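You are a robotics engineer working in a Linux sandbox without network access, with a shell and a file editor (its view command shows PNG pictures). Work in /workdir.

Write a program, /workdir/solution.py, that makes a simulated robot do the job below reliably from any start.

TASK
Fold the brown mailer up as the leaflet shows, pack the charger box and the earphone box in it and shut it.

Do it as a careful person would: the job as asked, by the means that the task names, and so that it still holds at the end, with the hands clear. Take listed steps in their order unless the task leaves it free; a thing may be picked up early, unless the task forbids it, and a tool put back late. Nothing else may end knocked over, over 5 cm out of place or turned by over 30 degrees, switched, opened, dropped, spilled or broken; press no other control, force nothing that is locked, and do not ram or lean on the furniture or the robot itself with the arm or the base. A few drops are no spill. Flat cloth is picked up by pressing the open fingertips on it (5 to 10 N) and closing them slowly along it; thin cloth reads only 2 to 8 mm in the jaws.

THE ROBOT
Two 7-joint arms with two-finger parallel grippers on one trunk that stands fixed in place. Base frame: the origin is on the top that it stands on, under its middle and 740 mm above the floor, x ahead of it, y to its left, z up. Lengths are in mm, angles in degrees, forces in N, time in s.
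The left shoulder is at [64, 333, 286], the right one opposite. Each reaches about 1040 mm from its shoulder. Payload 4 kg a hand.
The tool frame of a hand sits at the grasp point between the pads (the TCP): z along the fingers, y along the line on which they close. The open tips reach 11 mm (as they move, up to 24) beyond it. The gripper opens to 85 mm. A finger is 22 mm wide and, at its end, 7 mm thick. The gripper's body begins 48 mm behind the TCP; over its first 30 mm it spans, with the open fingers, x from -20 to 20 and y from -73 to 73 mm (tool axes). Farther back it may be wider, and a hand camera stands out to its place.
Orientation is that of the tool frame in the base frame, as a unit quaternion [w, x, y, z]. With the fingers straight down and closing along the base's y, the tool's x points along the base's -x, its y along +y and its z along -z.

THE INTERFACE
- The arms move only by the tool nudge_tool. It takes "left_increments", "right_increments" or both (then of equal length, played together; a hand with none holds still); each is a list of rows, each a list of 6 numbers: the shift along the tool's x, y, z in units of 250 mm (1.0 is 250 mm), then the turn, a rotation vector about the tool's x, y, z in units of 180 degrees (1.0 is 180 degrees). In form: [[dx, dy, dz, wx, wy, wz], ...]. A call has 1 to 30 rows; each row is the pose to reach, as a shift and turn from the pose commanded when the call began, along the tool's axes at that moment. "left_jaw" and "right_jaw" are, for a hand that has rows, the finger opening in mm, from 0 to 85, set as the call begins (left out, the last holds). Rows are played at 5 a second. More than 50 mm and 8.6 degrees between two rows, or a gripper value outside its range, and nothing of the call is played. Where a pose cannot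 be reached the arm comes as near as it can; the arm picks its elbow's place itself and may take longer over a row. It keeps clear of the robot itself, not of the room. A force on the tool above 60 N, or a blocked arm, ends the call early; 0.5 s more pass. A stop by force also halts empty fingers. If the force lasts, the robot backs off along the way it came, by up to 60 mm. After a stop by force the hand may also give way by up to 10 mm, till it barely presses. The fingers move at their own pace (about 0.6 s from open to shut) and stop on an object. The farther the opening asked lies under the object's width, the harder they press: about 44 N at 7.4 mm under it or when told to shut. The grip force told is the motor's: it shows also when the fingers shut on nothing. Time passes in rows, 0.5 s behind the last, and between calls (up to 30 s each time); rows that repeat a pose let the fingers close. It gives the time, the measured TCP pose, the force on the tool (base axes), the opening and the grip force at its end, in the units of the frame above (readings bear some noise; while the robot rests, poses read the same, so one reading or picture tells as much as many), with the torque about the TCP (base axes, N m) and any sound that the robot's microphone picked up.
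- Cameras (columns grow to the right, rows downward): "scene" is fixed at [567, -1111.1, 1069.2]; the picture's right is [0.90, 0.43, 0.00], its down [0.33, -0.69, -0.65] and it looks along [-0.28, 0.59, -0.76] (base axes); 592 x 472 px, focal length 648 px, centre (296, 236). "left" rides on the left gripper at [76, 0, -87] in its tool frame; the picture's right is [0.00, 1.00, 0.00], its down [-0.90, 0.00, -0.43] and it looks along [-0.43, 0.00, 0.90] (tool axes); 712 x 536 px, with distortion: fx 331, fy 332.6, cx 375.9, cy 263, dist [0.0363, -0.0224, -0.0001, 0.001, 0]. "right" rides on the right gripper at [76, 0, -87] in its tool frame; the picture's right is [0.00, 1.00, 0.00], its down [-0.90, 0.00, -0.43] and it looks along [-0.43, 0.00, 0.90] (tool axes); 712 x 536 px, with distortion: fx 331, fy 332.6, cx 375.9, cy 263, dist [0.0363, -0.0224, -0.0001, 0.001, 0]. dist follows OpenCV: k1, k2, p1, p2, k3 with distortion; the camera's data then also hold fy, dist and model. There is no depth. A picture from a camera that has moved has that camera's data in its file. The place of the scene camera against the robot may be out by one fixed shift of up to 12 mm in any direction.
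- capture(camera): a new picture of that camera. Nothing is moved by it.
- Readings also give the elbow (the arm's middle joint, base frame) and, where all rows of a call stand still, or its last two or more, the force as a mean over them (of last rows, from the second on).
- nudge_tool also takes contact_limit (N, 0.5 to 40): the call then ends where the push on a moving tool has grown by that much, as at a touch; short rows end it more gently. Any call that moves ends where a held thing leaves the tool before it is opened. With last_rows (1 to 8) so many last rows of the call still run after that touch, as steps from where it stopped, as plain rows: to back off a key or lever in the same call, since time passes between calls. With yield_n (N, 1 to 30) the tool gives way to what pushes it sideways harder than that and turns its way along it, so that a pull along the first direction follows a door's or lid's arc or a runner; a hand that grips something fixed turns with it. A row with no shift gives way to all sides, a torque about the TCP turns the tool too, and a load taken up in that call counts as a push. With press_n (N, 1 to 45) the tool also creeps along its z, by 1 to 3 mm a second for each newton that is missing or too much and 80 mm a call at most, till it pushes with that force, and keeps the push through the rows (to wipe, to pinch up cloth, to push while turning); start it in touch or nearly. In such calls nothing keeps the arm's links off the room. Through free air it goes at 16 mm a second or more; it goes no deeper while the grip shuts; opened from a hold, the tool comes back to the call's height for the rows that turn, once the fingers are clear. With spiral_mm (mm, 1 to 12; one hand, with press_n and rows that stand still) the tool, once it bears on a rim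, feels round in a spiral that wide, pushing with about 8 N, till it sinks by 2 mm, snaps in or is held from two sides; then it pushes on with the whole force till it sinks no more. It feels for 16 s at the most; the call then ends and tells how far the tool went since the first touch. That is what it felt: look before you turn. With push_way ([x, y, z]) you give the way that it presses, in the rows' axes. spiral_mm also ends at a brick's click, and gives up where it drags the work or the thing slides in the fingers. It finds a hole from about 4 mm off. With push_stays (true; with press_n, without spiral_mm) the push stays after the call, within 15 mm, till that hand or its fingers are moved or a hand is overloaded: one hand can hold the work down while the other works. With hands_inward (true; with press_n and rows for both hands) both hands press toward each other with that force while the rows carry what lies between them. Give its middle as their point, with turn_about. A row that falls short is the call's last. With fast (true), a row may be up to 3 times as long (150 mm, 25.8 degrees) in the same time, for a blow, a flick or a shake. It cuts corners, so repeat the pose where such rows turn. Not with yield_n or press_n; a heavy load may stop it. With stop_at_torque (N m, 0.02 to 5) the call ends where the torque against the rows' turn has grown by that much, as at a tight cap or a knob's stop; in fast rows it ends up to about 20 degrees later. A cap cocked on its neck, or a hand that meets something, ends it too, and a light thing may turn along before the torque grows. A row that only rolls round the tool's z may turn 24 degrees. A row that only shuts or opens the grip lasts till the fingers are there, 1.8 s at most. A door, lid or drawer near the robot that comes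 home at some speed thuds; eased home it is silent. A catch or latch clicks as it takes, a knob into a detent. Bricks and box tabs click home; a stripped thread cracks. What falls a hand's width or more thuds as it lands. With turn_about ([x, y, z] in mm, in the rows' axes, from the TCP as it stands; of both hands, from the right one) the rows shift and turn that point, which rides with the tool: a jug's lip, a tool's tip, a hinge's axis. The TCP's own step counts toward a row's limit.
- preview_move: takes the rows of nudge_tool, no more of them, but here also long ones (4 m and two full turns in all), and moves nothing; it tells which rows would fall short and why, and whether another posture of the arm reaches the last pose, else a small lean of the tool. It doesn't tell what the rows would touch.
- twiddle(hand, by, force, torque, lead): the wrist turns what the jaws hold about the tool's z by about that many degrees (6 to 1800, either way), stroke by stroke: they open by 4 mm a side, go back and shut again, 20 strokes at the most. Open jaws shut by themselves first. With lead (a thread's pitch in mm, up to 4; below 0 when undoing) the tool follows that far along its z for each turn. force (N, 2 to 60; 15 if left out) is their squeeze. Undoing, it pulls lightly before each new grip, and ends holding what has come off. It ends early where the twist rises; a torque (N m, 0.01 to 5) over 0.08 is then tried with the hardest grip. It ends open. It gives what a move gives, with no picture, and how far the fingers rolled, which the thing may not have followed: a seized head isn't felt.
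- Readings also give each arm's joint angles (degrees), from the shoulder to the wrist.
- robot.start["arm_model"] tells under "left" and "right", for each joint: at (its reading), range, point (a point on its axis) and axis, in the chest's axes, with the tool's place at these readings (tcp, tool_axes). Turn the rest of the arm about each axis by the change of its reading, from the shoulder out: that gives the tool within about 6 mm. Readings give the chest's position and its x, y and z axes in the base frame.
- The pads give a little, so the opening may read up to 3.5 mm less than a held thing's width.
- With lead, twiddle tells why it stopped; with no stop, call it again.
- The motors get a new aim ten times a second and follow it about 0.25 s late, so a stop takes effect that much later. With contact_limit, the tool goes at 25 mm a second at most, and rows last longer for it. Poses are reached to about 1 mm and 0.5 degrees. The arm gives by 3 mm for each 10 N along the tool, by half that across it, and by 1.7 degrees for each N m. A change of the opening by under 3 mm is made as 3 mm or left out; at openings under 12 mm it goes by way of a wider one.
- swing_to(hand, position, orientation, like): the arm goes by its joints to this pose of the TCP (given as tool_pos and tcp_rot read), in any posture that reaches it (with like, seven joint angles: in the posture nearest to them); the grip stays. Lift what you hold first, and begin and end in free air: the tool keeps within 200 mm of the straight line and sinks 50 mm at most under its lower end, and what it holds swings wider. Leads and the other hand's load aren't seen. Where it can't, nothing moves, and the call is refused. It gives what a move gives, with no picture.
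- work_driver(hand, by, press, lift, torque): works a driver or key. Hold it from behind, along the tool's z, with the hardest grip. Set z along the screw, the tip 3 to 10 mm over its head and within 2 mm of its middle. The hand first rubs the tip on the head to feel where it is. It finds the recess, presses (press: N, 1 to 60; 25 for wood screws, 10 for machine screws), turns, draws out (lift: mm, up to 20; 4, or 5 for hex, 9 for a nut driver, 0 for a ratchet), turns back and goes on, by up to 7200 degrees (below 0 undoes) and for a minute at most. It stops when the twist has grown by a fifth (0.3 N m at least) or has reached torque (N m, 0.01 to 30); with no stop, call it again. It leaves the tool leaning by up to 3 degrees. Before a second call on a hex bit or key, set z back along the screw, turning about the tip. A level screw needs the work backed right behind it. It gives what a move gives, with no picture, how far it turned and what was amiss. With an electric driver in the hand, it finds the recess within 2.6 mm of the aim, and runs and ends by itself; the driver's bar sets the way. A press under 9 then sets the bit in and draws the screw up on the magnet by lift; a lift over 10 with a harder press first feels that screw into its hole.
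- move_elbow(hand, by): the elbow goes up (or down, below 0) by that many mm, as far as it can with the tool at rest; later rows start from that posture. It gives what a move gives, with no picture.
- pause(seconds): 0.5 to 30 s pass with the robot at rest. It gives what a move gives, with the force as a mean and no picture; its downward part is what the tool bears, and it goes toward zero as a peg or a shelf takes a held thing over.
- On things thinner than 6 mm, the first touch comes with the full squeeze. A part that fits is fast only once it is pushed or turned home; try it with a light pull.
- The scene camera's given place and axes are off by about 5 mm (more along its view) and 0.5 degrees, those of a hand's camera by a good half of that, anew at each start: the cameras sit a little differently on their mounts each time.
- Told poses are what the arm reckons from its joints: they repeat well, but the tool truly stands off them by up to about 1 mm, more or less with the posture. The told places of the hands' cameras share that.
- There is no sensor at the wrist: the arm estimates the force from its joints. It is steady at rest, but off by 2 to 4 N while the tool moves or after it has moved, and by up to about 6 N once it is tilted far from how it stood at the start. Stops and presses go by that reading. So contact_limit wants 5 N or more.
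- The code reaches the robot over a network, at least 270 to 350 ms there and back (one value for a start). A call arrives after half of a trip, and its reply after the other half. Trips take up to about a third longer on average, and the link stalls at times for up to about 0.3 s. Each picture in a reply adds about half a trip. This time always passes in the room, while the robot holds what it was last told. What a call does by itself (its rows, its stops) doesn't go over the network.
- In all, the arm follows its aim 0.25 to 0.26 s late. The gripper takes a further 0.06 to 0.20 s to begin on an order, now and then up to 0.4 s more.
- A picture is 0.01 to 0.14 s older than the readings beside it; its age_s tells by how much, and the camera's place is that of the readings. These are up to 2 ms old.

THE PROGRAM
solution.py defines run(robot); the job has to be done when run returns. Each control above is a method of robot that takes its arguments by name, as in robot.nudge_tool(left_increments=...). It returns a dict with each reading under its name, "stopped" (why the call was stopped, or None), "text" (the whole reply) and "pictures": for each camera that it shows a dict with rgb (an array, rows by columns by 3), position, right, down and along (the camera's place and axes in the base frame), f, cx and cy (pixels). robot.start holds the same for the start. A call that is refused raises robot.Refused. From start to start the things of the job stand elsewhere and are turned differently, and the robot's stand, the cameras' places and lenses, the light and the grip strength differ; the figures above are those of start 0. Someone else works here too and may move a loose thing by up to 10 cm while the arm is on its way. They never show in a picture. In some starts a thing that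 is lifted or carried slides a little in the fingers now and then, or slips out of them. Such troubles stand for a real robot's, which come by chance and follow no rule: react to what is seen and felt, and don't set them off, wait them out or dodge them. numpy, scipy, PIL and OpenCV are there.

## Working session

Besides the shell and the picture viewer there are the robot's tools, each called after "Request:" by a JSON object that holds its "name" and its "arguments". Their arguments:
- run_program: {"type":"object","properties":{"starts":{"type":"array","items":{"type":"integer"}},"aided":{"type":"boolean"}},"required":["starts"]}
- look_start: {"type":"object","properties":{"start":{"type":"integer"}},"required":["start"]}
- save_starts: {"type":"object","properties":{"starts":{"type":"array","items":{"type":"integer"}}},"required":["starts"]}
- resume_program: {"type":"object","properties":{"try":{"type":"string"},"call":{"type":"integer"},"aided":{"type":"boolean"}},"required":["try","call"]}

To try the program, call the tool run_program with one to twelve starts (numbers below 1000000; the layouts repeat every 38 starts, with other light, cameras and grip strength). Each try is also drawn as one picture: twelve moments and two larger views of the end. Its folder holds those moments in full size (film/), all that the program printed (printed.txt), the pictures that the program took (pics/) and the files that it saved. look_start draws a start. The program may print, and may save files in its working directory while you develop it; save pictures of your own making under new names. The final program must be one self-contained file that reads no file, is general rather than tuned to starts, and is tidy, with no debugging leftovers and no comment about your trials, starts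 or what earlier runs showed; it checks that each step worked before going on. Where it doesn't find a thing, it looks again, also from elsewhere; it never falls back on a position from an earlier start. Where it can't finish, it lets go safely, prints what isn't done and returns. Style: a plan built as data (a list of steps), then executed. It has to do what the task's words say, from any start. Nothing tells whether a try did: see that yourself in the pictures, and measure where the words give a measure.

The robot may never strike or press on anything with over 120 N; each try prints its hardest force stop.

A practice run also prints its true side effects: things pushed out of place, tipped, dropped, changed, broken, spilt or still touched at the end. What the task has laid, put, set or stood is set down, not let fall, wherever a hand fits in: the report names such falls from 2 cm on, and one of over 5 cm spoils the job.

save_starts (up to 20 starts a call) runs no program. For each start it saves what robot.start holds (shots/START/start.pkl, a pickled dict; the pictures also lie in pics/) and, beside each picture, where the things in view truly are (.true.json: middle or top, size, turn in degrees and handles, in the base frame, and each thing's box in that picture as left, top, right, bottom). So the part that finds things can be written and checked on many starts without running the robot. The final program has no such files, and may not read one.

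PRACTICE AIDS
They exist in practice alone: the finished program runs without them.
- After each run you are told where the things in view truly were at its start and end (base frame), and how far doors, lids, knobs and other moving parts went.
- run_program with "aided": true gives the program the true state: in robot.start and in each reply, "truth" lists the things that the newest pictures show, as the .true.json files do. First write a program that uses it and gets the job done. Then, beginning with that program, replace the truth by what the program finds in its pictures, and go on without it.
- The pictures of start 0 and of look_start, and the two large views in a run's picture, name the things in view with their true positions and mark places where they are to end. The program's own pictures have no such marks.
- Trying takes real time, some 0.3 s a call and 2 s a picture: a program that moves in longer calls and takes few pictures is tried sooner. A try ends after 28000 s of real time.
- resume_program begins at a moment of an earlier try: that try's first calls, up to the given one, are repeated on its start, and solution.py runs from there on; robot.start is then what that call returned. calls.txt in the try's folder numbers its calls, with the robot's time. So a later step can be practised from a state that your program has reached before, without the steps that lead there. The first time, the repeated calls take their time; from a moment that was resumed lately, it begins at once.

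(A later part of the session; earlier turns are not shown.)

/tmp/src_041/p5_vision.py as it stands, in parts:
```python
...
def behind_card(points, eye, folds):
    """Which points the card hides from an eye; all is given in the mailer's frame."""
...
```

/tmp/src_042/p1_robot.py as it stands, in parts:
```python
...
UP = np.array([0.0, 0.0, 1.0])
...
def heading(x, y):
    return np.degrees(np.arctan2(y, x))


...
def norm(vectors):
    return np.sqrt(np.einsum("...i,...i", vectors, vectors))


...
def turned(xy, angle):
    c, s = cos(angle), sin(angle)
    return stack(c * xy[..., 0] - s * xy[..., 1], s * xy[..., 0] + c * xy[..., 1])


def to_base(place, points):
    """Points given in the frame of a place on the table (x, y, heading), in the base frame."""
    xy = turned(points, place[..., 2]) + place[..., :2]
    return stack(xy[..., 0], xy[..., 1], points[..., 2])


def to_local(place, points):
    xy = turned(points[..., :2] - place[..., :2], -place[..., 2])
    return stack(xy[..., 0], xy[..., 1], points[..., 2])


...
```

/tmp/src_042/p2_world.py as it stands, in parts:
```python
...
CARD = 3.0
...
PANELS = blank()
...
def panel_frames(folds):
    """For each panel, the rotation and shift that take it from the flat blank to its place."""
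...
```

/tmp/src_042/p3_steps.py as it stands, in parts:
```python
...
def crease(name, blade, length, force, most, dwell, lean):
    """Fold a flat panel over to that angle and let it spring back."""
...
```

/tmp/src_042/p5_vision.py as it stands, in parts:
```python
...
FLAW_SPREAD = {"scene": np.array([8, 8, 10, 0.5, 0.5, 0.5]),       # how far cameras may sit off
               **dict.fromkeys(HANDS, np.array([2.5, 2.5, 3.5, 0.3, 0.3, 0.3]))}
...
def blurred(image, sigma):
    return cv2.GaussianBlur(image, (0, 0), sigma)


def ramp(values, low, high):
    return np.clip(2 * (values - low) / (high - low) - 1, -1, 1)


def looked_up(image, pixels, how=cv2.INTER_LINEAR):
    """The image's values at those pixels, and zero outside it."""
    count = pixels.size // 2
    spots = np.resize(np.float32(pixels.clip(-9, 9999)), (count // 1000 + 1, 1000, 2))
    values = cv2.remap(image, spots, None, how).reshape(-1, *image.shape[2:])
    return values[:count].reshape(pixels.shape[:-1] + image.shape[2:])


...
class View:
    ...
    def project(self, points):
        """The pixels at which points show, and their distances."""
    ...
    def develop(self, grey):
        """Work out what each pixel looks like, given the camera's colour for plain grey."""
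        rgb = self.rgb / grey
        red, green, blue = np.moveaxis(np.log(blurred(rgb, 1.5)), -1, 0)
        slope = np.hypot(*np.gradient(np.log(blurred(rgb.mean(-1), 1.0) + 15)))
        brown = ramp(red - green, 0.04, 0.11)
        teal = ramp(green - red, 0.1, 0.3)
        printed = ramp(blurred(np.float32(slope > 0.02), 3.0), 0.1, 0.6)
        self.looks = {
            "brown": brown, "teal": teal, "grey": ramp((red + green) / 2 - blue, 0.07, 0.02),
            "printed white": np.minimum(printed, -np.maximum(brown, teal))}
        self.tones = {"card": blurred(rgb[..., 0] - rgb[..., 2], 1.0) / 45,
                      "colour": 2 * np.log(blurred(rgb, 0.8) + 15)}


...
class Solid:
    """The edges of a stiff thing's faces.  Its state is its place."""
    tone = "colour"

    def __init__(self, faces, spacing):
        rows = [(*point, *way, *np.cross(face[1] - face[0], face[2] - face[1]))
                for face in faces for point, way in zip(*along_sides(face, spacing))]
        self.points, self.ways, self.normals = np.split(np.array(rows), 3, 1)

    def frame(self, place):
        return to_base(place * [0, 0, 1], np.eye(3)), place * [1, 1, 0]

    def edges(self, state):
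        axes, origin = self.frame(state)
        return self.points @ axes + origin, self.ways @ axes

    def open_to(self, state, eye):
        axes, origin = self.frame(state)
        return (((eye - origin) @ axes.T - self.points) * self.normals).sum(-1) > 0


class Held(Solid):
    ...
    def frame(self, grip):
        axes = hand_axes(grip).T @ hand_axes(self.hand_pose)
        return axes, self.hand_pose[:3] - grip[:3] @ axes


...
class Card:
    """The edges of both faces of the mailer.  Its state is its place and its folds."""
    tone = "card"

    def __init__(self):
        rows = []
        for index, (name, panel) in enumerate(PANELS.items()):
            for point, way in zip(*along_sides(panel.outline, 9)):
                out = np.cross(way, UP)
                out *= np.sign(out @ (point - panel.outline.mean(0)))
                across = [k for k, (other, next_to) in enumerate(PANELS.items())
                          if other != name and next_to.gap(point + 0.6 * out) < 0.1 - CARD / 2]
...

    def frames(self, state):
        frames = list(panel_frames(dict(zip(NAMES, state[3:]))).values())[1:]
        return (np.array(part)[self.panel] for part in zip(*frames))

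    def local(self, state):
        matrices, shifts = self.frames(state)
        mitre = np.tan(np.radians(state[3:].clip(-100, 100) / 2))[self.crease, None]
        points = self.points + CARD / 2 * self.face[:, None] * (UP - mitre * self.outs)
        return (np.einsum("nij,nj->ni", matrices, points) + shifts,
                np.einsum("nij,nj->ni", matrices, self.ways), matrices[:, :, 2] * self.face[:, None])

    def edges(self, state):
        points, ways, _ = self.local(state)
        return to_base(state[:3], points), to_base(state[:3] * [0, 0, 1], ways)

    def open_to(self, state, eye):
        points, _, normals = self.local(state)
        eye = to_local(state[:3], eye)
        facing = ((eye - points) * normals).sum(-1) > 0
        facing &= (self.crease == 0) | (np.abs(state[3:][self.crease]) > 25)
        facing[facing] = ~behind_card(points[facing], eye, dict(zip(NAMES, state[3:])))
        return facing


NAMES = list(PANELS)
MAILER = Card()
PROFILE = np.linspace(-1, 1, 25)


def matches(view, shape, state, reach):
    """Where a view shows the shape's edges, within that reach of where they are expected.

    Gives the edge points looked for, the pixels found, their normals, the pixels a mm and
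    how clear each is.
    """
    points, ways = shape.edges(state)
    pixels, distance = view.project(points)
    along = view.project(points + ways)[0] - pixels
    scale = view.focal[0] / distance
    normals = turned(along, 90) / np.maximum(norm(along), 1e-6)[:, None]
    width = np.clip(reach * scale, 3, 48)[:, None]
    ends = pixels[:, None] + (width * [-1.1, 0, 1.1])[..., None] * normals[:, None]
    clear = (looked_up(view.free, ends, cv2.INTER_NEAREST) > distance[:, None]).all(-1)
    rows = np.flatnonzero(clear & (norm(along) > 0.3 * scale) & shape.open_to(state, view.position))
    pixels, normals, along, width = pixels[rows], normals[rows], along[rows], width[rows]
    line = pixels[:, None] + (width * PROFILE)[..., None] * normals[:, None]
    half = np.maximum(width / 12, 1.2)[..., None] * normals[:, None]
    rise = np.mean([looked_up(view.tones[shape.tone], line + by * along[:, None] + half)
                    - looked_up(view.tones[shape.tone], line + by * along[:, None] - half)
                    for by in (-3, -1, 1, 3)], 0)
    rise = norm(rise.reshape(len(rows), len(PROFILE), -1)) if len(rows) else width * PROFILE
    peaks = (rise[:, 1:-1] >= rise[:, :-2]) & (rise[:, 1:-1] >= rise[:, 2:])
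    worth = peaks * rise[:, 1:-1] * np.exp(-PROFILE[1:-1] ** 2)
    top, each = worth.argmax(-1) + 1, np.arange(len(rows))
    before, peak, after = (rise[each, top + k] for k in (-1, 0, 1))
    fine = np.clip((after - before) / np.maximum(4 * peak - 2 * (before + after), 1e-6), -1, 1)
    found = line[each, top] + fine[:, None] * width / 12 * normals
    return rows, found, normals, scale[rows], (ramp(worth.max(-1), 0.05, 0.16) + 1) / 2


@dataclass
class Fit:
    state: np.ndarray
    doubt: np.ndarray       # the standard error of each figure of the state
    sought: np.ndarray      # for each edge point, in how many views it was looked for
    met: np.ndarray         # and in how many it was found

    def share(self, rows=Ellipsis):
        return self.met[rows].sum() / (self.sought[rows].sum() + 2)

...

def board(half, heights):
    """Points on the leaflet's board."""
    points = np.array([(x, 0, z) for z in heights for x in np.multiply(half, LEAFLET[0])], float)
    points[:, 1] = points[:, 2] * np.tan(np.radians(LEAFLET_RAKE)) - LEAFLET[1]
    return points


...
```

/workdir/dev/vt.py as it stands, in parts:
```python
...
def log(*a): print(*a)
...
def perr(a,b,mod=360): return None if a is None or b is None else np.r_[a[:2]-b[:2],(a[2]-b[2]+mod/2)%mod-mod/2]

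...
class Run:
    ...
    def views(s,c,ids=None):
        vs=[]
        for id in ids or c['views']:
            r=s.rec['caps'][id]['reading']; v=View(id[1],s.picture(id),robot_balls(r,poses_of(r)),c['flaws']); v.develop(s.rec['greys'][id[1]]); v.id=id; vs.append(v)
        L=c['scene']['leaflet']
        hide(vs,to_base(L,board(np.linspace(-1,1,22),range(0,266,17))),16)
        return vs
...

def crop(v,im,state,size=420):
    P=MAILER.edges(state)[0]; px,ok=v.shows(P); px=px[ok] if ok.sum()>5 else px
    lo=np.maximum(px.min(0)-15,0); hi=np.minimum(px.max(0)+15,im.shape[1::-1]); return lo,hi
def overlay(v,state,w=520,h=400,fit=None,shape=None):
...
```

View /tmp/v.png

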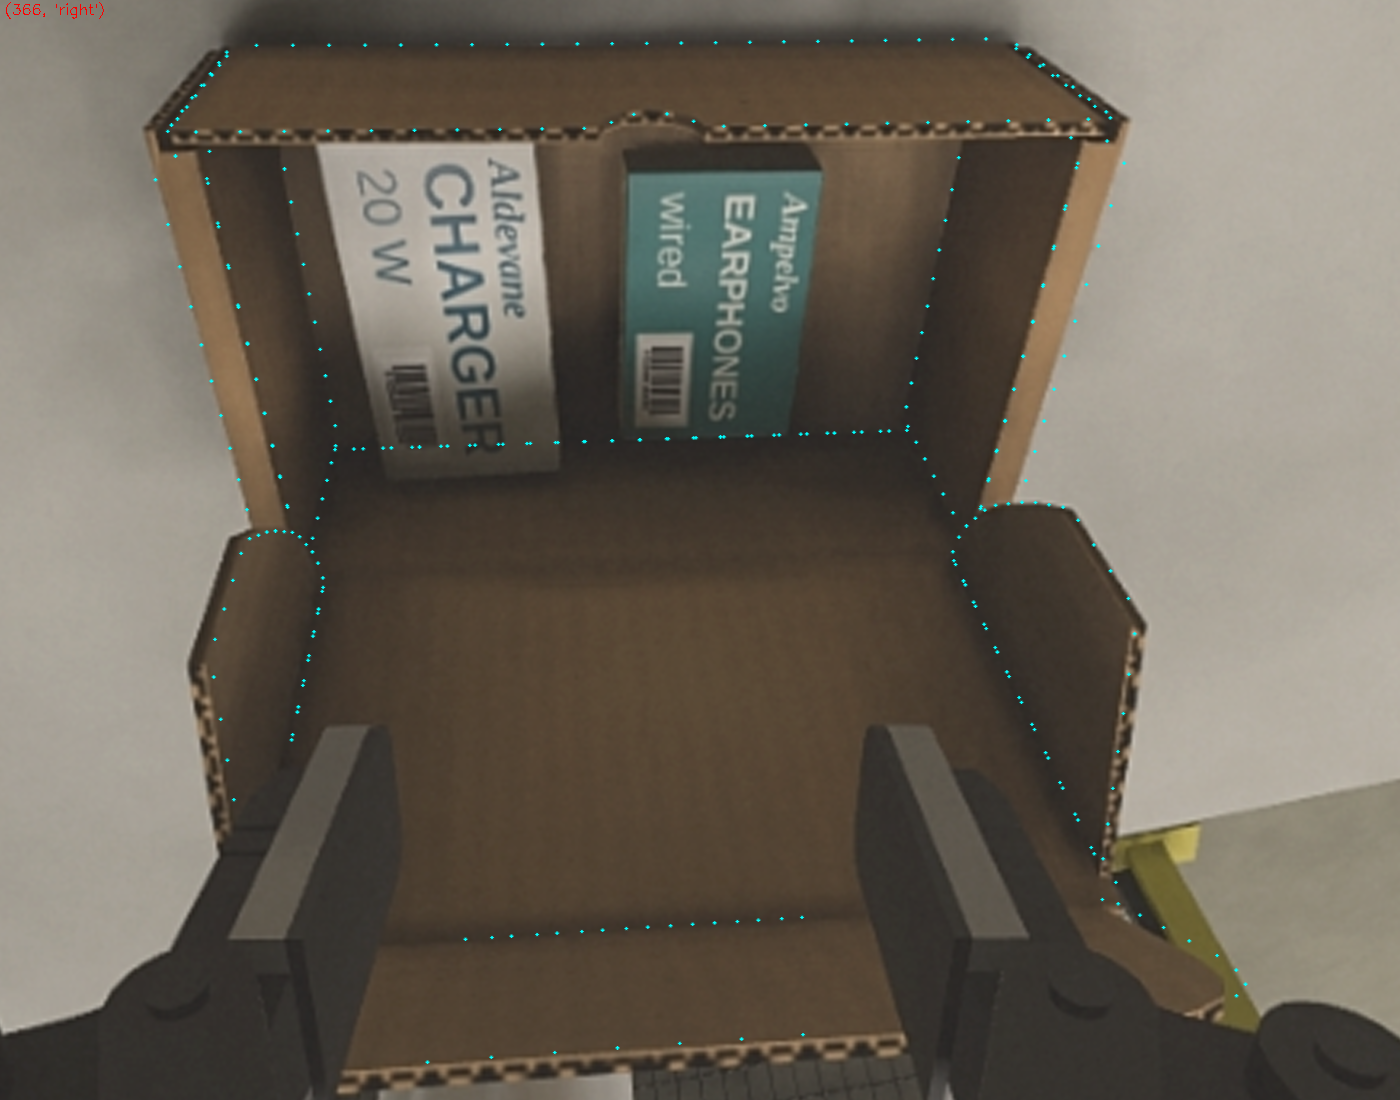

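```bash
cd /workdir; python3 - <<'E'
exec(open('/workdir/dev/vt.py').read())
for k in (61,83):
    R=Run(f'043_start{k}')
    print(' '*22,' '.join('%4s'%''.join(w[0] for w in n.split()) for n in NAMES[1:]))
    for i,c in enumerate(R.calls):
        if c['kind']=='see':
            T=c['truth']; d=perr(c['scene']['mailer'],T['mailer'])
            print('%2d %-15s %d  '%(i,c['step'],len(c['views'])),' '.join('%4d'%round(T['folds'][n]) if n in T['fresh'] else '   .' for n in NAMES[1:]),d)
E
```

```text
                         fw   bw    l    f  lfe  lbe   lw  low  lwt  liw  rfe  rbe   rw  row  rwt  riw
 4 flap            2      .    0    0    0    0    0    0    0    0    0    .    .    0    .    0    0 [15.2 -9.7 -1. ]
 7 flap            3      0    0    0    0    .    0    0    0    0    .    .    0    0    0    .    0 [ 0.4  0.7 -0.1]
 8 flap            2      0    0    0   56    .    0    0    0    .    .    .    0    0    0    .    0 [ 0.4 -0.7 -0.2]
 9 front wall      2      .    0    0   89    .    0    0    0    0    .    .    0    0    0    0    0 [1. 2. 0.]
10 front wall      3      0    0    0    .    0    0    0    0    0    0    0    0    0    0    .    . [10.3  5.1 -0.2]
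11 front wall      2      0    0    0    .    0    0    .    0    0    0    0    0    .    0    0    0 [-0.5  0.8 -0.3]
12 front wall      3      0    0    0    .    0    0    0    0    0    0    .    0    0    0    .    . [-0.1  0.7 -0.6]
13 front wall      2     90    0    0    .  -25    0    0    0    0    0  -25    0    .    0    .    . [-0.2 -0.1 -0.2]
14 lid             3     90    0    0   56    .    0    0    .    .    .  -25    0    0    0   -1    1 [-2.4  0.1 -0.1]
15 lid             2     90   46    1   44    .    0    0    .    .    .  -25    0    0    0   -1    1 [-0.1 -0.8  0.1]
16 back wall       3     90   46    1   44    .    0    0    .    .    .  -25    0    0    0   -1    1 [ 1.9 -0.8 -0.2]
17 back wall       2     90   89    1   43    .  -13    0    0    .    .  -25  -13    0    0   -1    1 [ 1.3  1.5 -0.1]
18 right back ear  2     90   81    0    .  -25  -13    0    0    0    .  -25  -13    0    0   -1    . [0. 1. 0.]
19 right back ear  3     90   80    .    .  -25  -13    0    0    0    .    .  -13    0    0   -1    1 [ 0.4  0.  -0.1]
20 right back ear  2     90   79    .    .  -25  -13    .    0    0    0  -25   88    0    0   -1    1 [ 0.7 -0.1 -0.1]
21 right front ear 3     90   79    0    .  -25  -13    0    0    0    0  -25    .    .    0   -1    1 [-0.6 -0.2  0. ]
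22 right front ear 2     90   78    0    .  -25  -13    0    0    0    0   88   88    0    0    .    . [0.1 0.4 0.1]
23 right side      3     90   78    .    .  -25  -13    0    0    0    0   88   88    0    .   -1    1 [-0.9 -1.  -0. ]
24 right side      2     90   88    .    .  -25  -13    0    0    1    .   90   90    0   90   94   86 [ 0.2 -0.  -0. ]
25 left back ear   3     90   88    1    .    .  -13    0    0    1    0   90    .    0   90   94   86 [ 0.1 -1.7  0.1]
26 left back ear   2     90   89    1   43  -25   89    0    .    .    .   90   90    0   90   94   86 [ 1.1 -0.4 -0.3]
27 left front ear  3     90   89    1    .  -25   89    .    0    1    0   90    .    0   90   94   86 [0. 0. 0.]
28 left front ear  2     90   89    1    .   89   89    0    0    .    .   90   90    0   90   94   86 [ 1.  -0.2 -0.1]
29 left side       2     90   89    1    .   89   89    0    0    1    .   90   90    .   90   94   86 [ 0. -1.  0.]
30 left side       3     90   89    1    .   89    .    0    .    1    0   90   90    0   90   94   86 [-0.3 -1.9  0.3]
31 left side       2     90   90    .    .   90   90    6   90   94   85    .   90    0   90   93   86 [ 1.   0.4 -0.7]
32 left wing       3     90   90    1    .   90    .    6   90   94   85    .   90    0   90   93   86 [-1.2  2.   0.3]
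33 left wing       2     90   89   -1   42   90    .   93    .    .   85   90   90    0   90   93   86 [-0.1  3.  -0.5]
34 right wing      3     90   89   -1    .   90    .   93   90   94   85   90    .    0    .   93   86 [ 0.9  3.  -0.3]
35 right wing      2     90   89   -1    .   90   90   93   90   94   85   90    .   90    .    .   86 [ 0.4  0.9 -0.3]
36 charger box     2     90   89   -1    .   90   90    .   90   94   85   90    .    .   90   93   86 [-2.  0.  0.]
39 charger box     2     90   89   -1   42    .    .   93   90   94   85    .    .   90   90   93   86 [0. 0. 0.]
40 charger box     2     90    .   -1   42   90    .   93   90   94   85   90    .   90    .   93   86 [ 2.5 -1.4  1.3]
44 earphone box    2     90   89   -1   42    .   90   93   90   94   85    .    .   90    .   93   86 [0. 0. 0.]
45 earphone box    2     90    .   -1   42   90    .   93   90   94   85   90    .   90    .   93   86 [-0.5  1.2  0.1]
47 shut            3     90   89   -1   42    .    .   93   90   94    .    .   90   90   90   93   86 [-1.  0.  0.]
48 shut            2     89   91   91   88   90    .   93    .   94   85   90   90   90   90   93   86 [-20.7   9.1   3.9]
49 shut            3      .   91   91   88   90    .   93   90   94   85   90   90   90   90   93   86 [0. 0. 0.]
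                         fw   bw    l    f  lfe  lbe   lw  low  lwt  liw  rfe  rbe   rw  row  rwt  riw
 2 flap            3      .    0    0    0    .    0    0    0    .    .    .    0    0    0    0    0 [ 0.5 -0.1 -0.4]
 3 flap            2      .    0    0   55    .    0    0    0    .    .    .    0    1    0    0    0 [ 0.   2.  -0.4]
 4 flap            3      .    0    0   55    .    0    0    0    .    .    .    0    1    0    0    0 [-0.2  0.9 -0.1]
 5 front wall      2      .    0    0   89    .    0    0    0    0    .    .    0    1    0    0    . [ 3. -2.  0.]
 6 front wall      3      0    0    0    .    0    0    0    0    0    .    0    0    1    0    0    . [11.2  7.9 -0. ]
 7 front wall      2      0    0    0    .    0    0    .    0    0    0    0    0    .    0    0    0 [-0.4 -1.7 -0.1]
 8 front wall      3      0    0    0    .    0    0    0    0    0    .    0    0    .    0    0    . [-0.4  0.8 -0.3]
 9 front wall      2     86    0    0    .  -11    0    0    0    0    .  -11    0    .    0    0    . [-2.3 -0.5 -0.2]
10 lid             3     86    0    0   55  -11    0    0    0   -1    1    .    .    1    .    .    . [-0.1  0.7  0.1]
11 lid             2     86   47    1   44  -11    0    0    0   -1    1    .    0    1    .    .    . [0.9 0.6 0.1]
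12 back wall       3     86   46    1   44  -11    0    0    0   -1    1    .    .    1    .    .    . [ 2.3 -2.  -0.2]
13 back wall       2     86   89    1   43  -11  -15    0    0   -1    1    .  -15    1    .    .    . [-0.2  1.3  0.2]
14 right back ear  2     86   89    1   43  -11  -15    0    0    0    0  -11    .    1    .    .    . [ 0.1 -1.5  0.3]
15 right back ear  3     90   82    1    .  -11  -15    .    0    0    .    .  -15    1    0    0    0 [-1.   0.1 -0.8]
16 right back ear  2     90   78    1   43  -11  -15    .    0    0    .  -11   89    1    0    .    . [-0.2  0.4 -0.2]
17 right front ear 3     90   79    1    .  -11  -15    0    0    .    .  -11   89    .    0    0    0 [ 0.3  0.1 -0.2]
18 right front ear 2     90   79    1    .  -11  -15    .    0    0    .   89   89    1    0    0    . [-0.5  0.5 -0.2]
19 right side      3     90   79    .    .  -11  -15    0    0    0    0   89    .    0    .    0    0 [-1.1 -1.2 -0. ]
20 right side      2     90   88    .    .  -11  -15    .    0    0    .   90   90    0   90   93   86 [-0.2 -0.1  0.2]
21 left back ear   2     90   88    1    .  -11  -15    .    0    .    .   90   90    0   90   93   86 [-1. -3.  1.]
22 left back ear   3     90   88    1    .    .  -15    0    0    0    0    .    .    0   90   93   86 [-1.   0.2 -0.5]
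23 left back ear   2     90   89    1    .  -11   90    0    0    0    .    .    .    0   90   93   86 [-0.4 -1.2 -0.3]
24 left front ear  3     90   89    1    .  -11    .    0    0    0    0    .    .    0   90   93   86 [ 0.1  0.3 -0.5]
25 left front ear  2     90   89    1    .   87   90    0    0    .    .    .   90    0   90   93   86 [-0.3 -0.1 -0.3]
26 left side       3     90   89    1    .   87    .    0    .    0    0   90   90    0   90   93   86 [-0.1  1.2  0. ]
27 left side       2     90   90    .    .   90    .    6   90   95   85    .   90    0   90   93   87 [-0.3  0.1  0. ]
28 left wing       3     90   90    1    .   90    .    6   90   94   85    .    .    0   90   93   87 [-0.5  2.   0.1]
29 left wing       2     90   90   -1   43   90    .   93   90   94   86    .    .    .   90   93   87 [0.6 2.3 0.2]
30 right wing      3     90   90   -1    .   90    .    .   90   94   86   90    .    0   90   93   87 [-0.1  1.7  0.1]
31 right wing      2     90   90    .    .   90   90    .   90   94   86   90    .   91   90   92   87 [0. 0. 0.]
32 charger box     2     90   90   -1    .   90   90    .   90   94   86    .    .   91   90   92   87 [ 1. -2.  0.]
35 charger box     2     90   90   -1   43   90    .   93   90   94   86    .    .    .   90   92   87 [ 0.   2.2 -0.4]
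36 charger box     2     90    .   -1   43   90    .   93    .   94   86   90    .   91   90   92   87 [ 0.4  2.8 -0.5]
40 earphone box    2     90   90   -1   43   90    .   93   90   94   86   90    .   91    .   92    . [-2.4 -0.1 -0.5]
41 earphone box    2     90   90   -1   43    .    .   93    .   94   86   90    .   91   90   92   87 [-0.2  3.  -0.5]
43 shut            3     90   90   -1   43    .   90   93   90   94   86    .    .   91    .   92   87 [-1.4  1.4 -0.1]
44 shut            2     89   91   91   88    .   90   93   90   94   86    .   90   91   90   92   87 [-21.   -8.9  -6.4]
```

```bash
cd /workdir; cp -r src /tmp/src_043; python3 - <<'E'
s=open('src/p5_vision.py').read()
def rep(a,b,n=1):
    global s
    assert s.count(a)==n,(a,s.count(a)); s=s.replace(a,b)
rep('''            "brown": brown, "teal": teal, "grey": ramp((red + green) / 2 - blue, 0.07, 0.02),
            "printed white": np.minimum(printed, -np.maximum(brown, teal))}
        self.tones = {"card": blurred(rgb[..., 0] - rgb[..., 2], 1.0) / 45,''','''            "brown": brown, "teal": teal, "grey": ramp((red + green) / 2 - blue, 0.07, 0.02),
            "white": white, "printed white": np.minimum(printed, white)}
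        self.tones = {"card": blurred(rgb @ np.float32([2, -1, -1]), 1.0) / 65,''')
rep('''        teal = ramp(green - red, 0.1, 0.3)
''','''        teal = ramp(green - red, 0.1, 0.3)
        white = -np.maximum(brown, teal)
''')
rep('''    def open_to(self, state, eye):
        axes, origin = self.frame(state)
        return (((eye - origin) @ axes.T - self.points) * self.normals).sum(-1) > 0
''','''    def sight(self, state, eye):
        """Which edge points an eye sees; none is known to stand against a plain ground."""
        axes, origin = self.frame(state)
        facing = (((eye - origin) @ axes.T - self.points) * self.normals).sum(-1) > 0
        return facing, np.zeros(self.points.shape)
''')
a=s.index('    def frames(self, state):'); b=s.index('NAMES = list(PANELS)')
s=s[:a]+'''    def local(self, state):
        """In the mailer's frame: the points, and each one's panel's rotation."""
        frames = list(panel_frames(dict(zip(NAMES, state[3:]))).values())[1:]
        matrices, shifts = (np.array(part)[self.panel] for part in zip(*frames))
        mitre = np.tan(np.radians(state[3:].clip(-100, 100) / 2))[self.crease, None]
        points = self.points + CARD / 2 * self.face[:, None] * (UP - mitre * self.outs)
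        return np.einsum("nij,nj->ni", matrices, points) + shifts, matrices

    def edges(self, state):
        points, matrices = self.local(state)
        ways = np.einsum("nij,nj->ni", matrices, self.ways)
        return to_base(state[:3], points), to_base(state[:3] * [0, 0, 1], ways)

    def sight(self, state, eye):
        """Which contours an eye sees and, for those on the whole card's rim, the way out."""
        points, matrices = self.local(state)
        eye, folds = to_local(state[:3], eye), dict(zip(NAMES, state[3:]))
        rays = np.einsum("nij,ni->nj", matrices, eye - points)
        faces, cuts = self.face * rays[:, 2] > 0, (rays * self.outs).sum(-1) > 0
        seen = np.where(self.crease, faces & (self.face * state[3:][self.crease] < -25), faces != cuts)
        out = np.cross(rays, self.ways)
        out *= np.sign((out * (self.outs + self.face[:, None] * UP)).sum(-1, keepdims=True))
        out = np.einsum("nij,nj->ni", matrices, out / np.maximum(norm(out), 1e-6)[:, None])
        beside, rim = points + 3 * out, np.zeros(len(points), bool)
        seen[seen] = ~behind_card(beside[seen], eye, folds)
        rim[seen] = ~behind_card(4 * beside[seen] - 3 * eye, eye, folds)
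        return seen, to_base(state[:3] * [0, 0, 1], out * rim[:, None])


'''+s[b:]
a=s.index('def matches('); b=s.index('def board(')
s=s[:a]+'''def matches(view, shape, state, reach):
    """Where a view shows the shape's edges, within that reach of where they are expected.

    Gives the edge points looked for, the pixels found, their normals, the pixels a mm, how
    clear each is, and whether it lies on the card's rim, where the brown has to end.
    """
    points, ways = shape.edges(state)
    seen, outward = shape.sight(state, view.position)
    pixels, distance = view.project(points)
    along, out = (view.project(points + step)[0] - pixels for step in (ways, outward))
    scale = view.focal[0] / distance
    normals = turned(along, 90) / np.maximum(norm(along), 1e-6)[:, None]
    normals[(normals * out).sum(-1) < 0] *= -1
    width = np.clip(reach * scale, 3, 48)[:, None]
    ends = pixels[:, None] + (width * [-1.1, 0, 1.1])[..., None] * normals[:, None]
    seen &= (looked_up(view.free, ends, cv2.INTER_NEAREST) > distance[:, None]).all(-1)
    rows = np.flatnonzero(seen & (norm(along) > 0.3 * scale))
    pixels, normals, along, width, rim = (
        part[rows] for part in (pixels, normals, along, width, outward.any(-1)))
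    line = pixels[:, None] + (width * PROFILE)[..., None] * normals[:, None]
    half = np.maximum(width / 12, 1.2)[..., None] * normals[:, None]

    def beside(image, offset):
        return np.mean([np.atleast_3d(looked_up(image, line + by * along[:, None] + offset))
                        for by in (-3, -1, 1, 3)], 0)
    fall = beside(view.tones[shape.tone], -half) - beside(view.tones[shape.tone], half)
    ending = fall.clip(0) * (1 - beside(view.looks["brown"], 3 * half)) / 2
    edge = np.where(rim[:, None], ending[..., 0], norm(fall))
    peaks = (edge[:, 1:-1] >= edge[:, :-2]) & (edge[:, 1:-1] >= edge[:, 2:])
    worth = peaks * edge[:, 1:-1] * np.exp(-PROFILE[1:-1] ** 2)
    top, each = worth.argmax(-1) + 1, np.arange(len(rows))
    before, peak, after = (norm(fall)[each, top + k] for k in (-1, 0, 1))
    fine = np.clip((after - before) / np.maximum(4 * peak - 2 * (before + after), 1e-6), -1, 1)
    found = line[each, top] + fine[:, None] * width / 12 * normals
    return rows, found, normals, scale[rows], (ramp(worth.max(-1), 0.05, 0.16) + 1) / 2, rim


@dataclass
class Fit:
    state: np.ndarray
    doubt: np.ndarray       # the standard error of each figure of the state
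    rows: np.ndarray        # the edge points that were looked for, view by view
    met: np.ndarray         # how well each was found, from 0 to 1
    telling: np.ndarray     # whether it is sure to show

    def share(self, among=True):
        counted = self.telling & among
        return self.met[counted].sum() / (counted.sum() + 2)

    def score(self):
        return np.where(self.telling, self.met - 0.5, 0.5 * (self.met - 0.35)).sum()


def align(views, shape, guess, spread, reaches, cameras=()):
    """Fit a shape's state to the edges in the views; those cameras' flaws are fitted too."""
    free, flaws = np.flatnonzero(spread), views[0].flaws
    scales = np.concatenate([spread[free], *(FLAW_SPREAD[camera] for camera in cameras)])
    figures = np.concatenate([0 * free, *(flaws[camera] for camera in cameras)]) / scales

    def state_of(figures):
        change, state = figures * scales, guess.astype(float)
        state[free] += change[:len(free)]
        flaws.update(zip(cameras, change[len(free):].reshape(-1, 6)))
        return state

    def misses(figures):
        points = shape.edges(state_of(figures))[0]
        return np.concatenate([((view.project(points[rows])[0] - found) * normals).sum(-1)
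                               for view, (rows, found, normals, *_) in zip(views, seen)])

    for reach in reaches:
        seen = [matches(view, shape, state_of(figures), reach) for view in views]
        rows, _, _, scale, clarity, rim = (np.concatenate(part) for part in zip(*seen))
        telling = rim | (shape is not MAILER)
        noise = np.hypot(0.4, np.maximum(np.where(telling, 0.6, 1.5), reach / 5) * scale)
        miss = misses(figures) / noise
        slopes = np.array([(misses(figures + 0.01 * unit) / noise - miss) / 0.01
                           for unit in np.eye(len(figures))])
        change = np.zeros(len(figures))
        for _ in range(6):
            agree = clarity / (1 + ((miss + change @ slopes) / 2) ** 2) ** 2
            weighted = slopes * agree * np.where(telling, 1, 0.4) / 6
            stiffness = weighted @ slopes.T + np.eye(len(figures))
            change = -np.linalg.solve(stiffness, weighted @ miss + figures)
        figures = figures + change
    doubt = np.zeros(len(guess))
    doubt[free] = (np.sqrt(np.diag(np.linalg.inv(stiffness))) * scales)[:len(free)]
    return Fit(state_of(figures), doubt, rows, agree, telling)


'''+s[b:]
open('src/p5_vision.py','w').write(s)
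s=open('dev/vt.py').read()
a=s.index('def crop(')
s=s[:a]+'''def overlay(v,state,w=520,h=400,shape=None,reach=3):
    shape=shape or MAILER
    P=shape.edges(state)[0]; px=v.project(P)[0]
    rows,found,normals,scale,cl,rim=matches(v,shape,state,reach)
    q=px[rows] if len(rows)>5 else np.array([[0,0],v.rgb.shape[1::-1]])
    lo=q.min(0)-12; hi=q.max(0)+12; k=min(w/(hi-lo)[0],h/(hi-lo)[1]); o=(lo+hi)/2-np.array([w,h])/2/k
    im=cv2.warpAffine(np.uint8(np.clip(v.rgb*(150/np.percentile(v.rgb,70)),0,255)),np.array([[k,0,-k*o[0]],[0,k,-k*o[1]]]),(w,h),flags=cv2.INTER_CUBIC)
    f=lambda p:tuple(np.int32(np.round((p-o)*k*8)))
    for i,fo,c,r in zip(rows,found,cl,rim):
        if c>0.5: cv2.line(im,f(px[i]),f(fo),(255,255,0),1,cv2.LINE_AA,3)
        cv2.circle(im,f(px[i]),10,((0,255,255) if c>0.5 else (255,0,0)) if r else ((0,255,0) if c>0.5 else (255,0,255)),-1,cv2.LINE_AA,3)
    cv2.putText(im,str(getattr(v,'id','')),(4,14),0,0.5,(255,0,0),1)
    return im
def tile(ims,cols):
    ims=list(ims)
    while len(ims)%cols: ims.append(ims[0]*0)
    cv2.imwrite('/tmp/v.png',np.vstack([np.hstack(ims[i:i+cols]) for i in range(0,len(ims),cols)])[:,:,::-1])
def tfolds(R,i):
    "true folds at call i; stale ones are taken from the next fresh reading"
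    f={}
    for n in NAMES:
        later=[c['truth']['folds'][n] for c in R.calls[i:] if n in c['truth']['fresh']]
        cur=R.calls[i]['truth']
        f[n]=cur['folds'][n] if n in cur['fresh'] or not later or abs(later[0]-cur['folds'][n])>20 else later[0]
    return f
'''
open('dev/vt.py','w').write(s)
E
python3 - <<'E'
exec(open('/workdir/dev/vt.py').read())
R=Run('043_start83')
ims=[]
for i in (18,27,41):
    c=R.calls[i]; vs=R.views(c); st=np.r_[c['truth']['mailer'],list(tfolds(R,i).values())]
    t=time.time(); f=align(vs,MAILER,st,np.r_[2,2,1,np.zeros(17)],(6,4,3)); print(time.time()-t,f.share(),f.state[:3]-st[:3],f.met[~f.telling].mean(),f.telling.sum(),len(f.met))
    ims+=[overlay(v,f.state,700,480) for v in vs]
tile(ims,2)
E
```

```text
0.052510976791381836 0.6876228349874098 [-0.   1.7 -0.4] 0.2799816682050908 240 370
0.05179738998413086 0.6519261463146249 [-0.   1.5  0.1] 0.24244622611499003 165 322
0.05858206748962402 0.5390002638267763 [ 0.6  1.  -0.4] 0.39656401274408504 254 539
```

View /tmp/v.png

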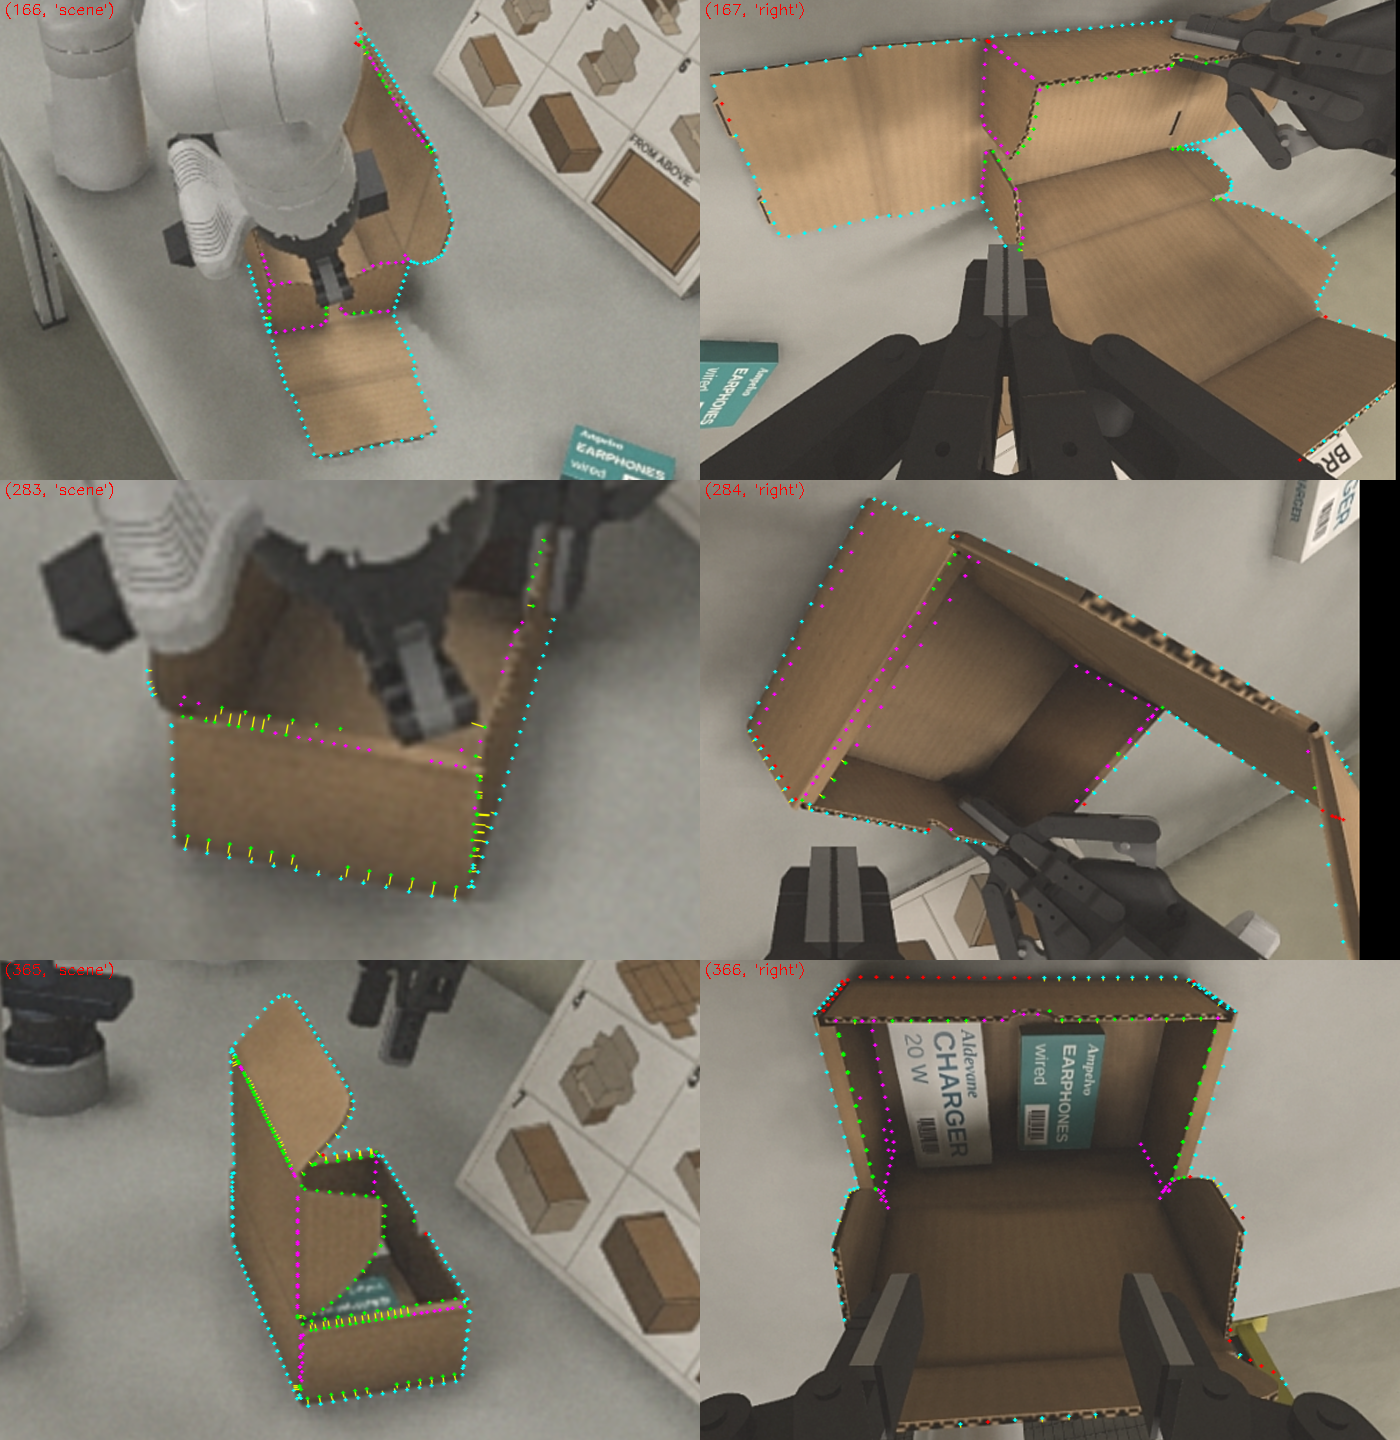

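```bash
cd /workdir; python3 - <<'E'
s=open('src/p5_vision.py').read()
s=s.replace("beside, rim = points + 3 * out,","beside, rim = points + 1.6 * out,")
open('src/p5_vision.py','w').write(s)
E
cat > /tmp/geo.py <<'E'
exec(open('/workdir/dev/vt.py').read())
from collections import defaultdict
D=defaultdict(list); errs=defaultdict(list)
for k in (61,83):
    R=Run(f'043_start{k}')
    for i,c in enumerate(R.calls):
        if c['kind']!='see': continue
        vs=R.views(c); F=tfolds(R,i); st=np.r_[c['truth']['mailer'],list(F.values())]
        f=align(vs,MAILER,st,np.r_[1,1,0.5,0,np.full(16,0.4)],(6,4,3))
        errs[k].append(np.r_[turned(f.state[:2]-st[:2],-st[2]),f.state[:2]-st[:2]])
        P=MAILER.edges(f.state)[0]
        for v in vs:
            rows,found,normals,scale,cl,rim=matches(v,MAILER,f.state,5)
            m=((found-v.project(P[rows])[0])*normals).sum(-1)/scale
            for r,x,cc,ri in zip(rows,m,cl,rim):
                if ri and cc>0.8:
                    n=NAMES[MAILER.panel[r]]; o=MAILER.outs[r].copy(); 
                    if n.startswith('left'): o[0]*=-1
                    if not n.startswith(('left','right')): o[0]=abs(o[0])
                    up=abs(F[n])>25 or (PANELS[n].parent and abs(F[PANELS[n].parent])>25) or n in('flap',) and F['back wall']>25
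                    D[(n.replace('left ','').replace('right ',''),int(round(heading(o[0],o[1])/15)*15),'crease' if MAILER.crease[r] else 'cut','up' if up else 'flat')].append((x,v.camera=='scene'))
for key in sorted(D):
    a=np.array(D[key]); 
    if len(a)>25: print(key,len(a),'hand %.1f (%.1f)'%(np.median(a[a[:,1]==0,0]),np.std(a[a[:,1]==0,0])) if (a[:,1]==0).sum()>5 else '', 'scene %.1f'%np.median(a[a[:,1]==1,0]) if a[:,1].sum()>5 else '')
for k in errs: print(k,np.mean(errs[k],0),np.std(errs[k],0))
E
python3 /tmp/geo.py
```

```text
('back ear', -180, 'crease', 'up') 116 hand -0.7 (0.8) scene -0.3
('back ear', -90, 'cut', 'up') 134 hand -0.5 (0.9) scene -1.6
('back ear', 0, 'cut', 'flat') 191 hand 1.3 (1.7) scene 1.1
('back ear', 0, 'cut', 'up') 204 hand 0.7 (1.3) scene 0.6
('back ear', 60, 'cut', 'flat') 112 hand -1.4 (1.3) scene -0.3
('back ear', 60, 'cut', 'up') 60 hand -1.0 (1.2) scene -0.7
('back ear', 90, 'cut', 'flat') 124 hand -2.0 (1.1) scene -0.9
('back ear', 90, 'cut', 'up') 50 hand -1.7 (1.4) scene -1.3
('back ear', 180, 'crease', 'up') 76 hand -0.6 (1.3) scene -1.0
('back wall', -90, 'crease', 'up') 435 hand -0.3 (0.4) scene -1.1
('back wall', 0, 'crease', 'up') 115 hand 0.0 (0.7) scene 0.3
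('flap', -90, 'crease', 'up') 445 hand -0.1 (0.4) scene -0.1
('flap', 0, 'cut', 'flat') 50 hand -1.0 (1.4) scene -1.2
('flap', 0, 'cut', 'up') 375 hand -0.3 (1.0) scene -0.7
('flap', 30, 'cut', 'up') 148 hand -0.3 (1.1) scene -1.5
('flap', 60, 'cut', 'up') 125 hand -0.5 (1.4) scene -1.2
('flap', 90, 'cut', 'flat') 80 hand 0.1 (0.6) scene 0.9
('flap', 90, 'cut', 'up') 473 hand 0.1 (1.2) scene 0.0
('front ear', -180, 'crease', 'up') 86 hand -0.2 (1.0) 
('front ear', -90, 'cut', 'flat') 137 hand -0.6 (0.7) scene -0.8
('front ear', -90, 'cut', 'up') 57 hand -0.3 (0.9) 
('front ear', -60, 'cut', 'flat') 99 hand -0.3 (0.9) scene -1.1
('front ear', -60, 'cut', 'up') 88 hand -0.5 (0.9) scene 0.0
('front ear', 0, 'cut', 'flat') 139 hand 1.5 (1.3) scene 0.7
('front ear', 0, 'cut', 'up') 200 hand 1.9 (1.5) scene -0.0
('front ear', 90, 'cut', 'up') 229 hand -0.3 (0.8) scene -0.8
('front ear', 180, 'crease', 'up') 101 hand -0.4 (1.1) scene 0.7
('front wall', -90, 'cut', 'flat') 353 hand 0.2 (0.5) scene -0.3
('front wall', -90, 'cut', 'up') 556 hand 0.0 (0.7) scene -0.4
('front wall', 0, 'crease', 'up') 63 hand -0.2 (1.5) scene -0.3
('front wall', 90, 'crease', 'up') 695 hand -0.5 (1.0) scene -1.0
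('inner wall', -90, 'cut', 'flat') 571 hand 0.1 (0.6) scene -0.2
('inner wall', 0, 'cut', 'flat') 1056 hand -0.1 (1.3) scene -0.4
('inner wall', 90, 'cut', 'flat') 717 hand -0.4 (1.1) scene 0.1
('lid', -90, 'crease', 'up') 60 hand -0.4 (0.3) 
('lid', 0, 'crease', 'up') 112 hand 0.0 (0.6) scene -0.7
('lid', 0, 'cut', 'up') 47 hand 0.1 (0.6) scene 0.1
('lid', 90, 'crease', 'up') 38 hand 2.9 (1.1) 
('outer wall', -180, 'crease', 'up') 280 hand -0.5 (1.0) scene -2.0
('outer wall', -90, 'cut', 'flat') 444 hand 0.8 (0.7) scene 0.4
('outer wall', -90, 'cut', 'up') 353 hand 0.4 (1.1) scene 0.0
('outer wall', 0, 'crease', 'up') 31  scene 0.5
('outer wall', 90, 'cut', 'flat') 449 hand 0.5 (0.7) scene 0.5
('outer wall', 90, 'cut', 'up') 257 hand 0.7 (0.8) scene -0.0
('outer wall', 180, 'crease', 'up') 182 hand -0.6 (0.8) scene -0.9
('wall top', -180, 'crease', 'up') 172 hand -0.8 (0.6) scene 0.5
('wall top', -90, 'cut', 'flat') 73 hand -0.4 (0.9) scene -0.4
('wall top', 90, 'cut', 'flat') 99 hand -0.7 (0.6) scene 0.5
('wall top', 180, 'crease', 'up') 256 hand -0.6 (0.8) scene -0.5
('wing', -180, 'crease', 'up') 60 hand -0.1 (1.5) scene -1.7
('wing', -75, 'cut', 'flat') 36 hand -0.4 (1.0) scene -1.3
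('wing', -60, 'cut', 'flat') 262 hand -0.1 (1.0) scene -0.6
('wing', -45, 'cut', 'flat') 301 hand -0.0 (0.9) scene -0.4
('wing', -30, 'cut', 'flat') 327 hand -0.2 (1.0) scene -1.1
('wing', 0, 'cut', 'flat') 377 hand -1.2 (1.1) scene -1.9
('wing', 75, 'cut', 'flat') 549 hand -0.0 (1.1) scene 0.2
('wing', 180, 'crease', 'up') 32 hand -0.6 (0.5) 
61 [ 0.2 -0.1  0.4  0.1] [0.6 0.6 0.5 0.6]
83 [-0.2  0.1 -0.   0.5] [0.7 0.5 0.4 0.6]
```

```bash
cd /workdir; python3 - <<'E'
s=open('src/p5_vision.py').read()
def rep(a,b,n=1):
    global s
    assert s.count(a)==n,(a,s.count(a)); s=s.replace(a,b)
rep('''    fall = beside(view.tones[shape.tone], -half) - beside(view.tones[shape.tone], half)
    ending = fall.clip(0) * (1 - beside(view.looks["brown"], 3 * half)) / 2
    edge = np.where(rim[:, None], ending[..., 0], norm(fall))
    peaks = (edge[:, 1:-1] >= edge[:, :-2]) & (edge[:, 1:-1] >= edge[:, 2:])
    worth = peaks * edge[:, 1:-1] * np.exp(-PROFILE[1:-1] ** 2)
    top, each = worth.argmax(-1) + 1, np.arange(len(rows))
    before, peak, after = (norm(fall)[each, top + k] for k in (-1, 0, 1))
''','''    edge, weight = norm(beside(view.shade, -half) - beside(view.shade, half)), 1.0
    if rim.any():
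        fading = (beside(view.warmth, -half) - beside(view.warmth, half))[..., 0]
        edge = np.where(rim[:, None], fading, INNER * edge)
        weight = 1 - rim[:, None] * (1 + beside(view.looks["brown"], 3 * half)[:, 1:-1, 0]) / 2
    peaks = (edge[:, 1:-1] >= edge[:, :-2]) & (edge[:, 1:-1] >= edge[:, 2:])
    worth = peaks * weight * edge[:, 1:-1] * np.exp(-PROFILE[1:-1] ** 2)
    top, each = worth.argmax(-1) + 1, np.arange(len(rows))
    before, peak, after = (edge[each, top + k] for k in (-1, 0, 1))
''')
rep('''        self.tones = {"card": blurred(rgb @ np.float32([2, -1, -1]), 1.0) / 65,
                      "colour": 2 * np.log(blurred(rgb, 0.8) + 15)}
''','''        self.warmth = blurred(rgb @ np.float32([2, -1, -1]), 1.0) / 65
        self.shade = 2 * np.log(blurred(rgb, 0.8) + 15)
''')
rep('''    tone = "colour"
''','')
rep('''    tone = "card"
''','')
rep("PROFILE = np.linspace(-1, 1, 25)\n","PROFILE = np.linspace(-1, 1, 25)\nINNER = 0.6\n")
rep('''    return Fit(state_of(figures), doubt, rows, agree, telling)
''','''    met = clarity / (1 + ((miss + change @ slopes) / np.where(rim, 3, 2)) ** 4)
    return Fit(state_of(figures), doubt, rows, met if shape is MAILER else agree, telling)
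''')
open('src/p5_vision.py','w').write(s)
E
cat > /tmp/disc.py <<'E'
exec(open('/workdir/dev/vt.py').read())
data=[]
for k in (61,83):
    R=Run(f'043_start{k}')
    for i,c in list(enumerate(R.calls))[12::2]:
        if c['kind']!='see': continue
        data.append((R.views(c),np.r_[c['truth']['mailer'],list(tfolds(R,i).values())]))
for INNER in (1.0,0.6,0.4,0.25):
    out=[]
    for vs,st in data:
        f=align(vs,MAILER,st,np.r_[1,1,0.5,0,np.full(16,0.4)],(6,4,3))
        g=[align(vs,MAILER,st+np.r_[d,np.zeros(17)],np.r_[.1,.1,0.1,np.zeros(17)],(3,)) for d in ((14,9,3),(-12,15,-4))]
        out.append([f.share(),f.met[~f.telling].mean(),np.mean([x.share() for x in g]),np.mean([x.met[~x.telling].mean() for x in g])])
    out=np.array(out); print(INNER,np.round(100*out.mean(0)),np.round(100*out.min(0)),np.round(100*out.max(0)))
E
python3 /tmp/disc.py
```

```text
1.0 [79. 85.  8. 35.] [37. 71.  0. 21.] [93. 95. 16. 44.]
0.6 [79. 80.  8. 25.] [36. 64.  0. 10.] [93. 91. 16. 36.]
0.4 [79. 73.  8. 19.] [37. 54.  0.  4.] [93. 89. 16. 33.]
0.25 [79. 60.  8. 14.] [37. 38.  0.  1.] [93. 87. 16. 29.]
```

```bash
cd /workdir; sed -i 's/^INNER = 0.6/INNER = 0.5/' src/p5_vision.py; python3 - <<'E'
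exec(open('/workdir/dev/vt.py').read())
res=[]
for k in (61,83):
    R=Run(f'043_start{k}')
    for i,c in list(enumerate(R.calls)):
        if c['kind']!='see': continue
        vs=R.views(c); st=np.r_[c['truth']['mailer'],list(tfolds(R,i).values())]
        f=align(vs,MAILER,st,np.r_[1,1,0.5,0,np.full(16,0.4)],(6,4,3)); res.append((f.share(),k,i,f.state,int(f.telling.sum())))
res.sort(key=lambda r:r[0]); print([(round(r[0],2),r[1],r[2],r[4]) for r in res[:14]])
ims=[]
for r in res[:3]:
    R=Run(f'043_start{r[1]}'); ims+=[overlay(v,r[3],700,440) for v in R.views(R.calls[r[2]])[:2]]
tile(ims,2)
E
```

```text
[(np.float64(0.36), 61, 36, 13), (np.float64(0.51), 61, 39, 66), (np.float64(0.53), 61, 44, 66), (np.float64(0.66), 61, 16, 189), (np.float64(0.66), 83, 36, 225), (np.float64(0.68), 83, 12, 293), (np.float64(0.69), 61, 32, 164), (np.float64(0.7), 83, 35, 194), (np.float64(0.71), 61, 14, 209), (np.float64(0.72), 61, 18, 87), (np.float64(0.72), 61, 31, 144), (np.float64(0.72), 83, 40, 202), (np.float64(0.76), 83, 6, 240), (np.float64(0.77), 61, 21, 154)]
```

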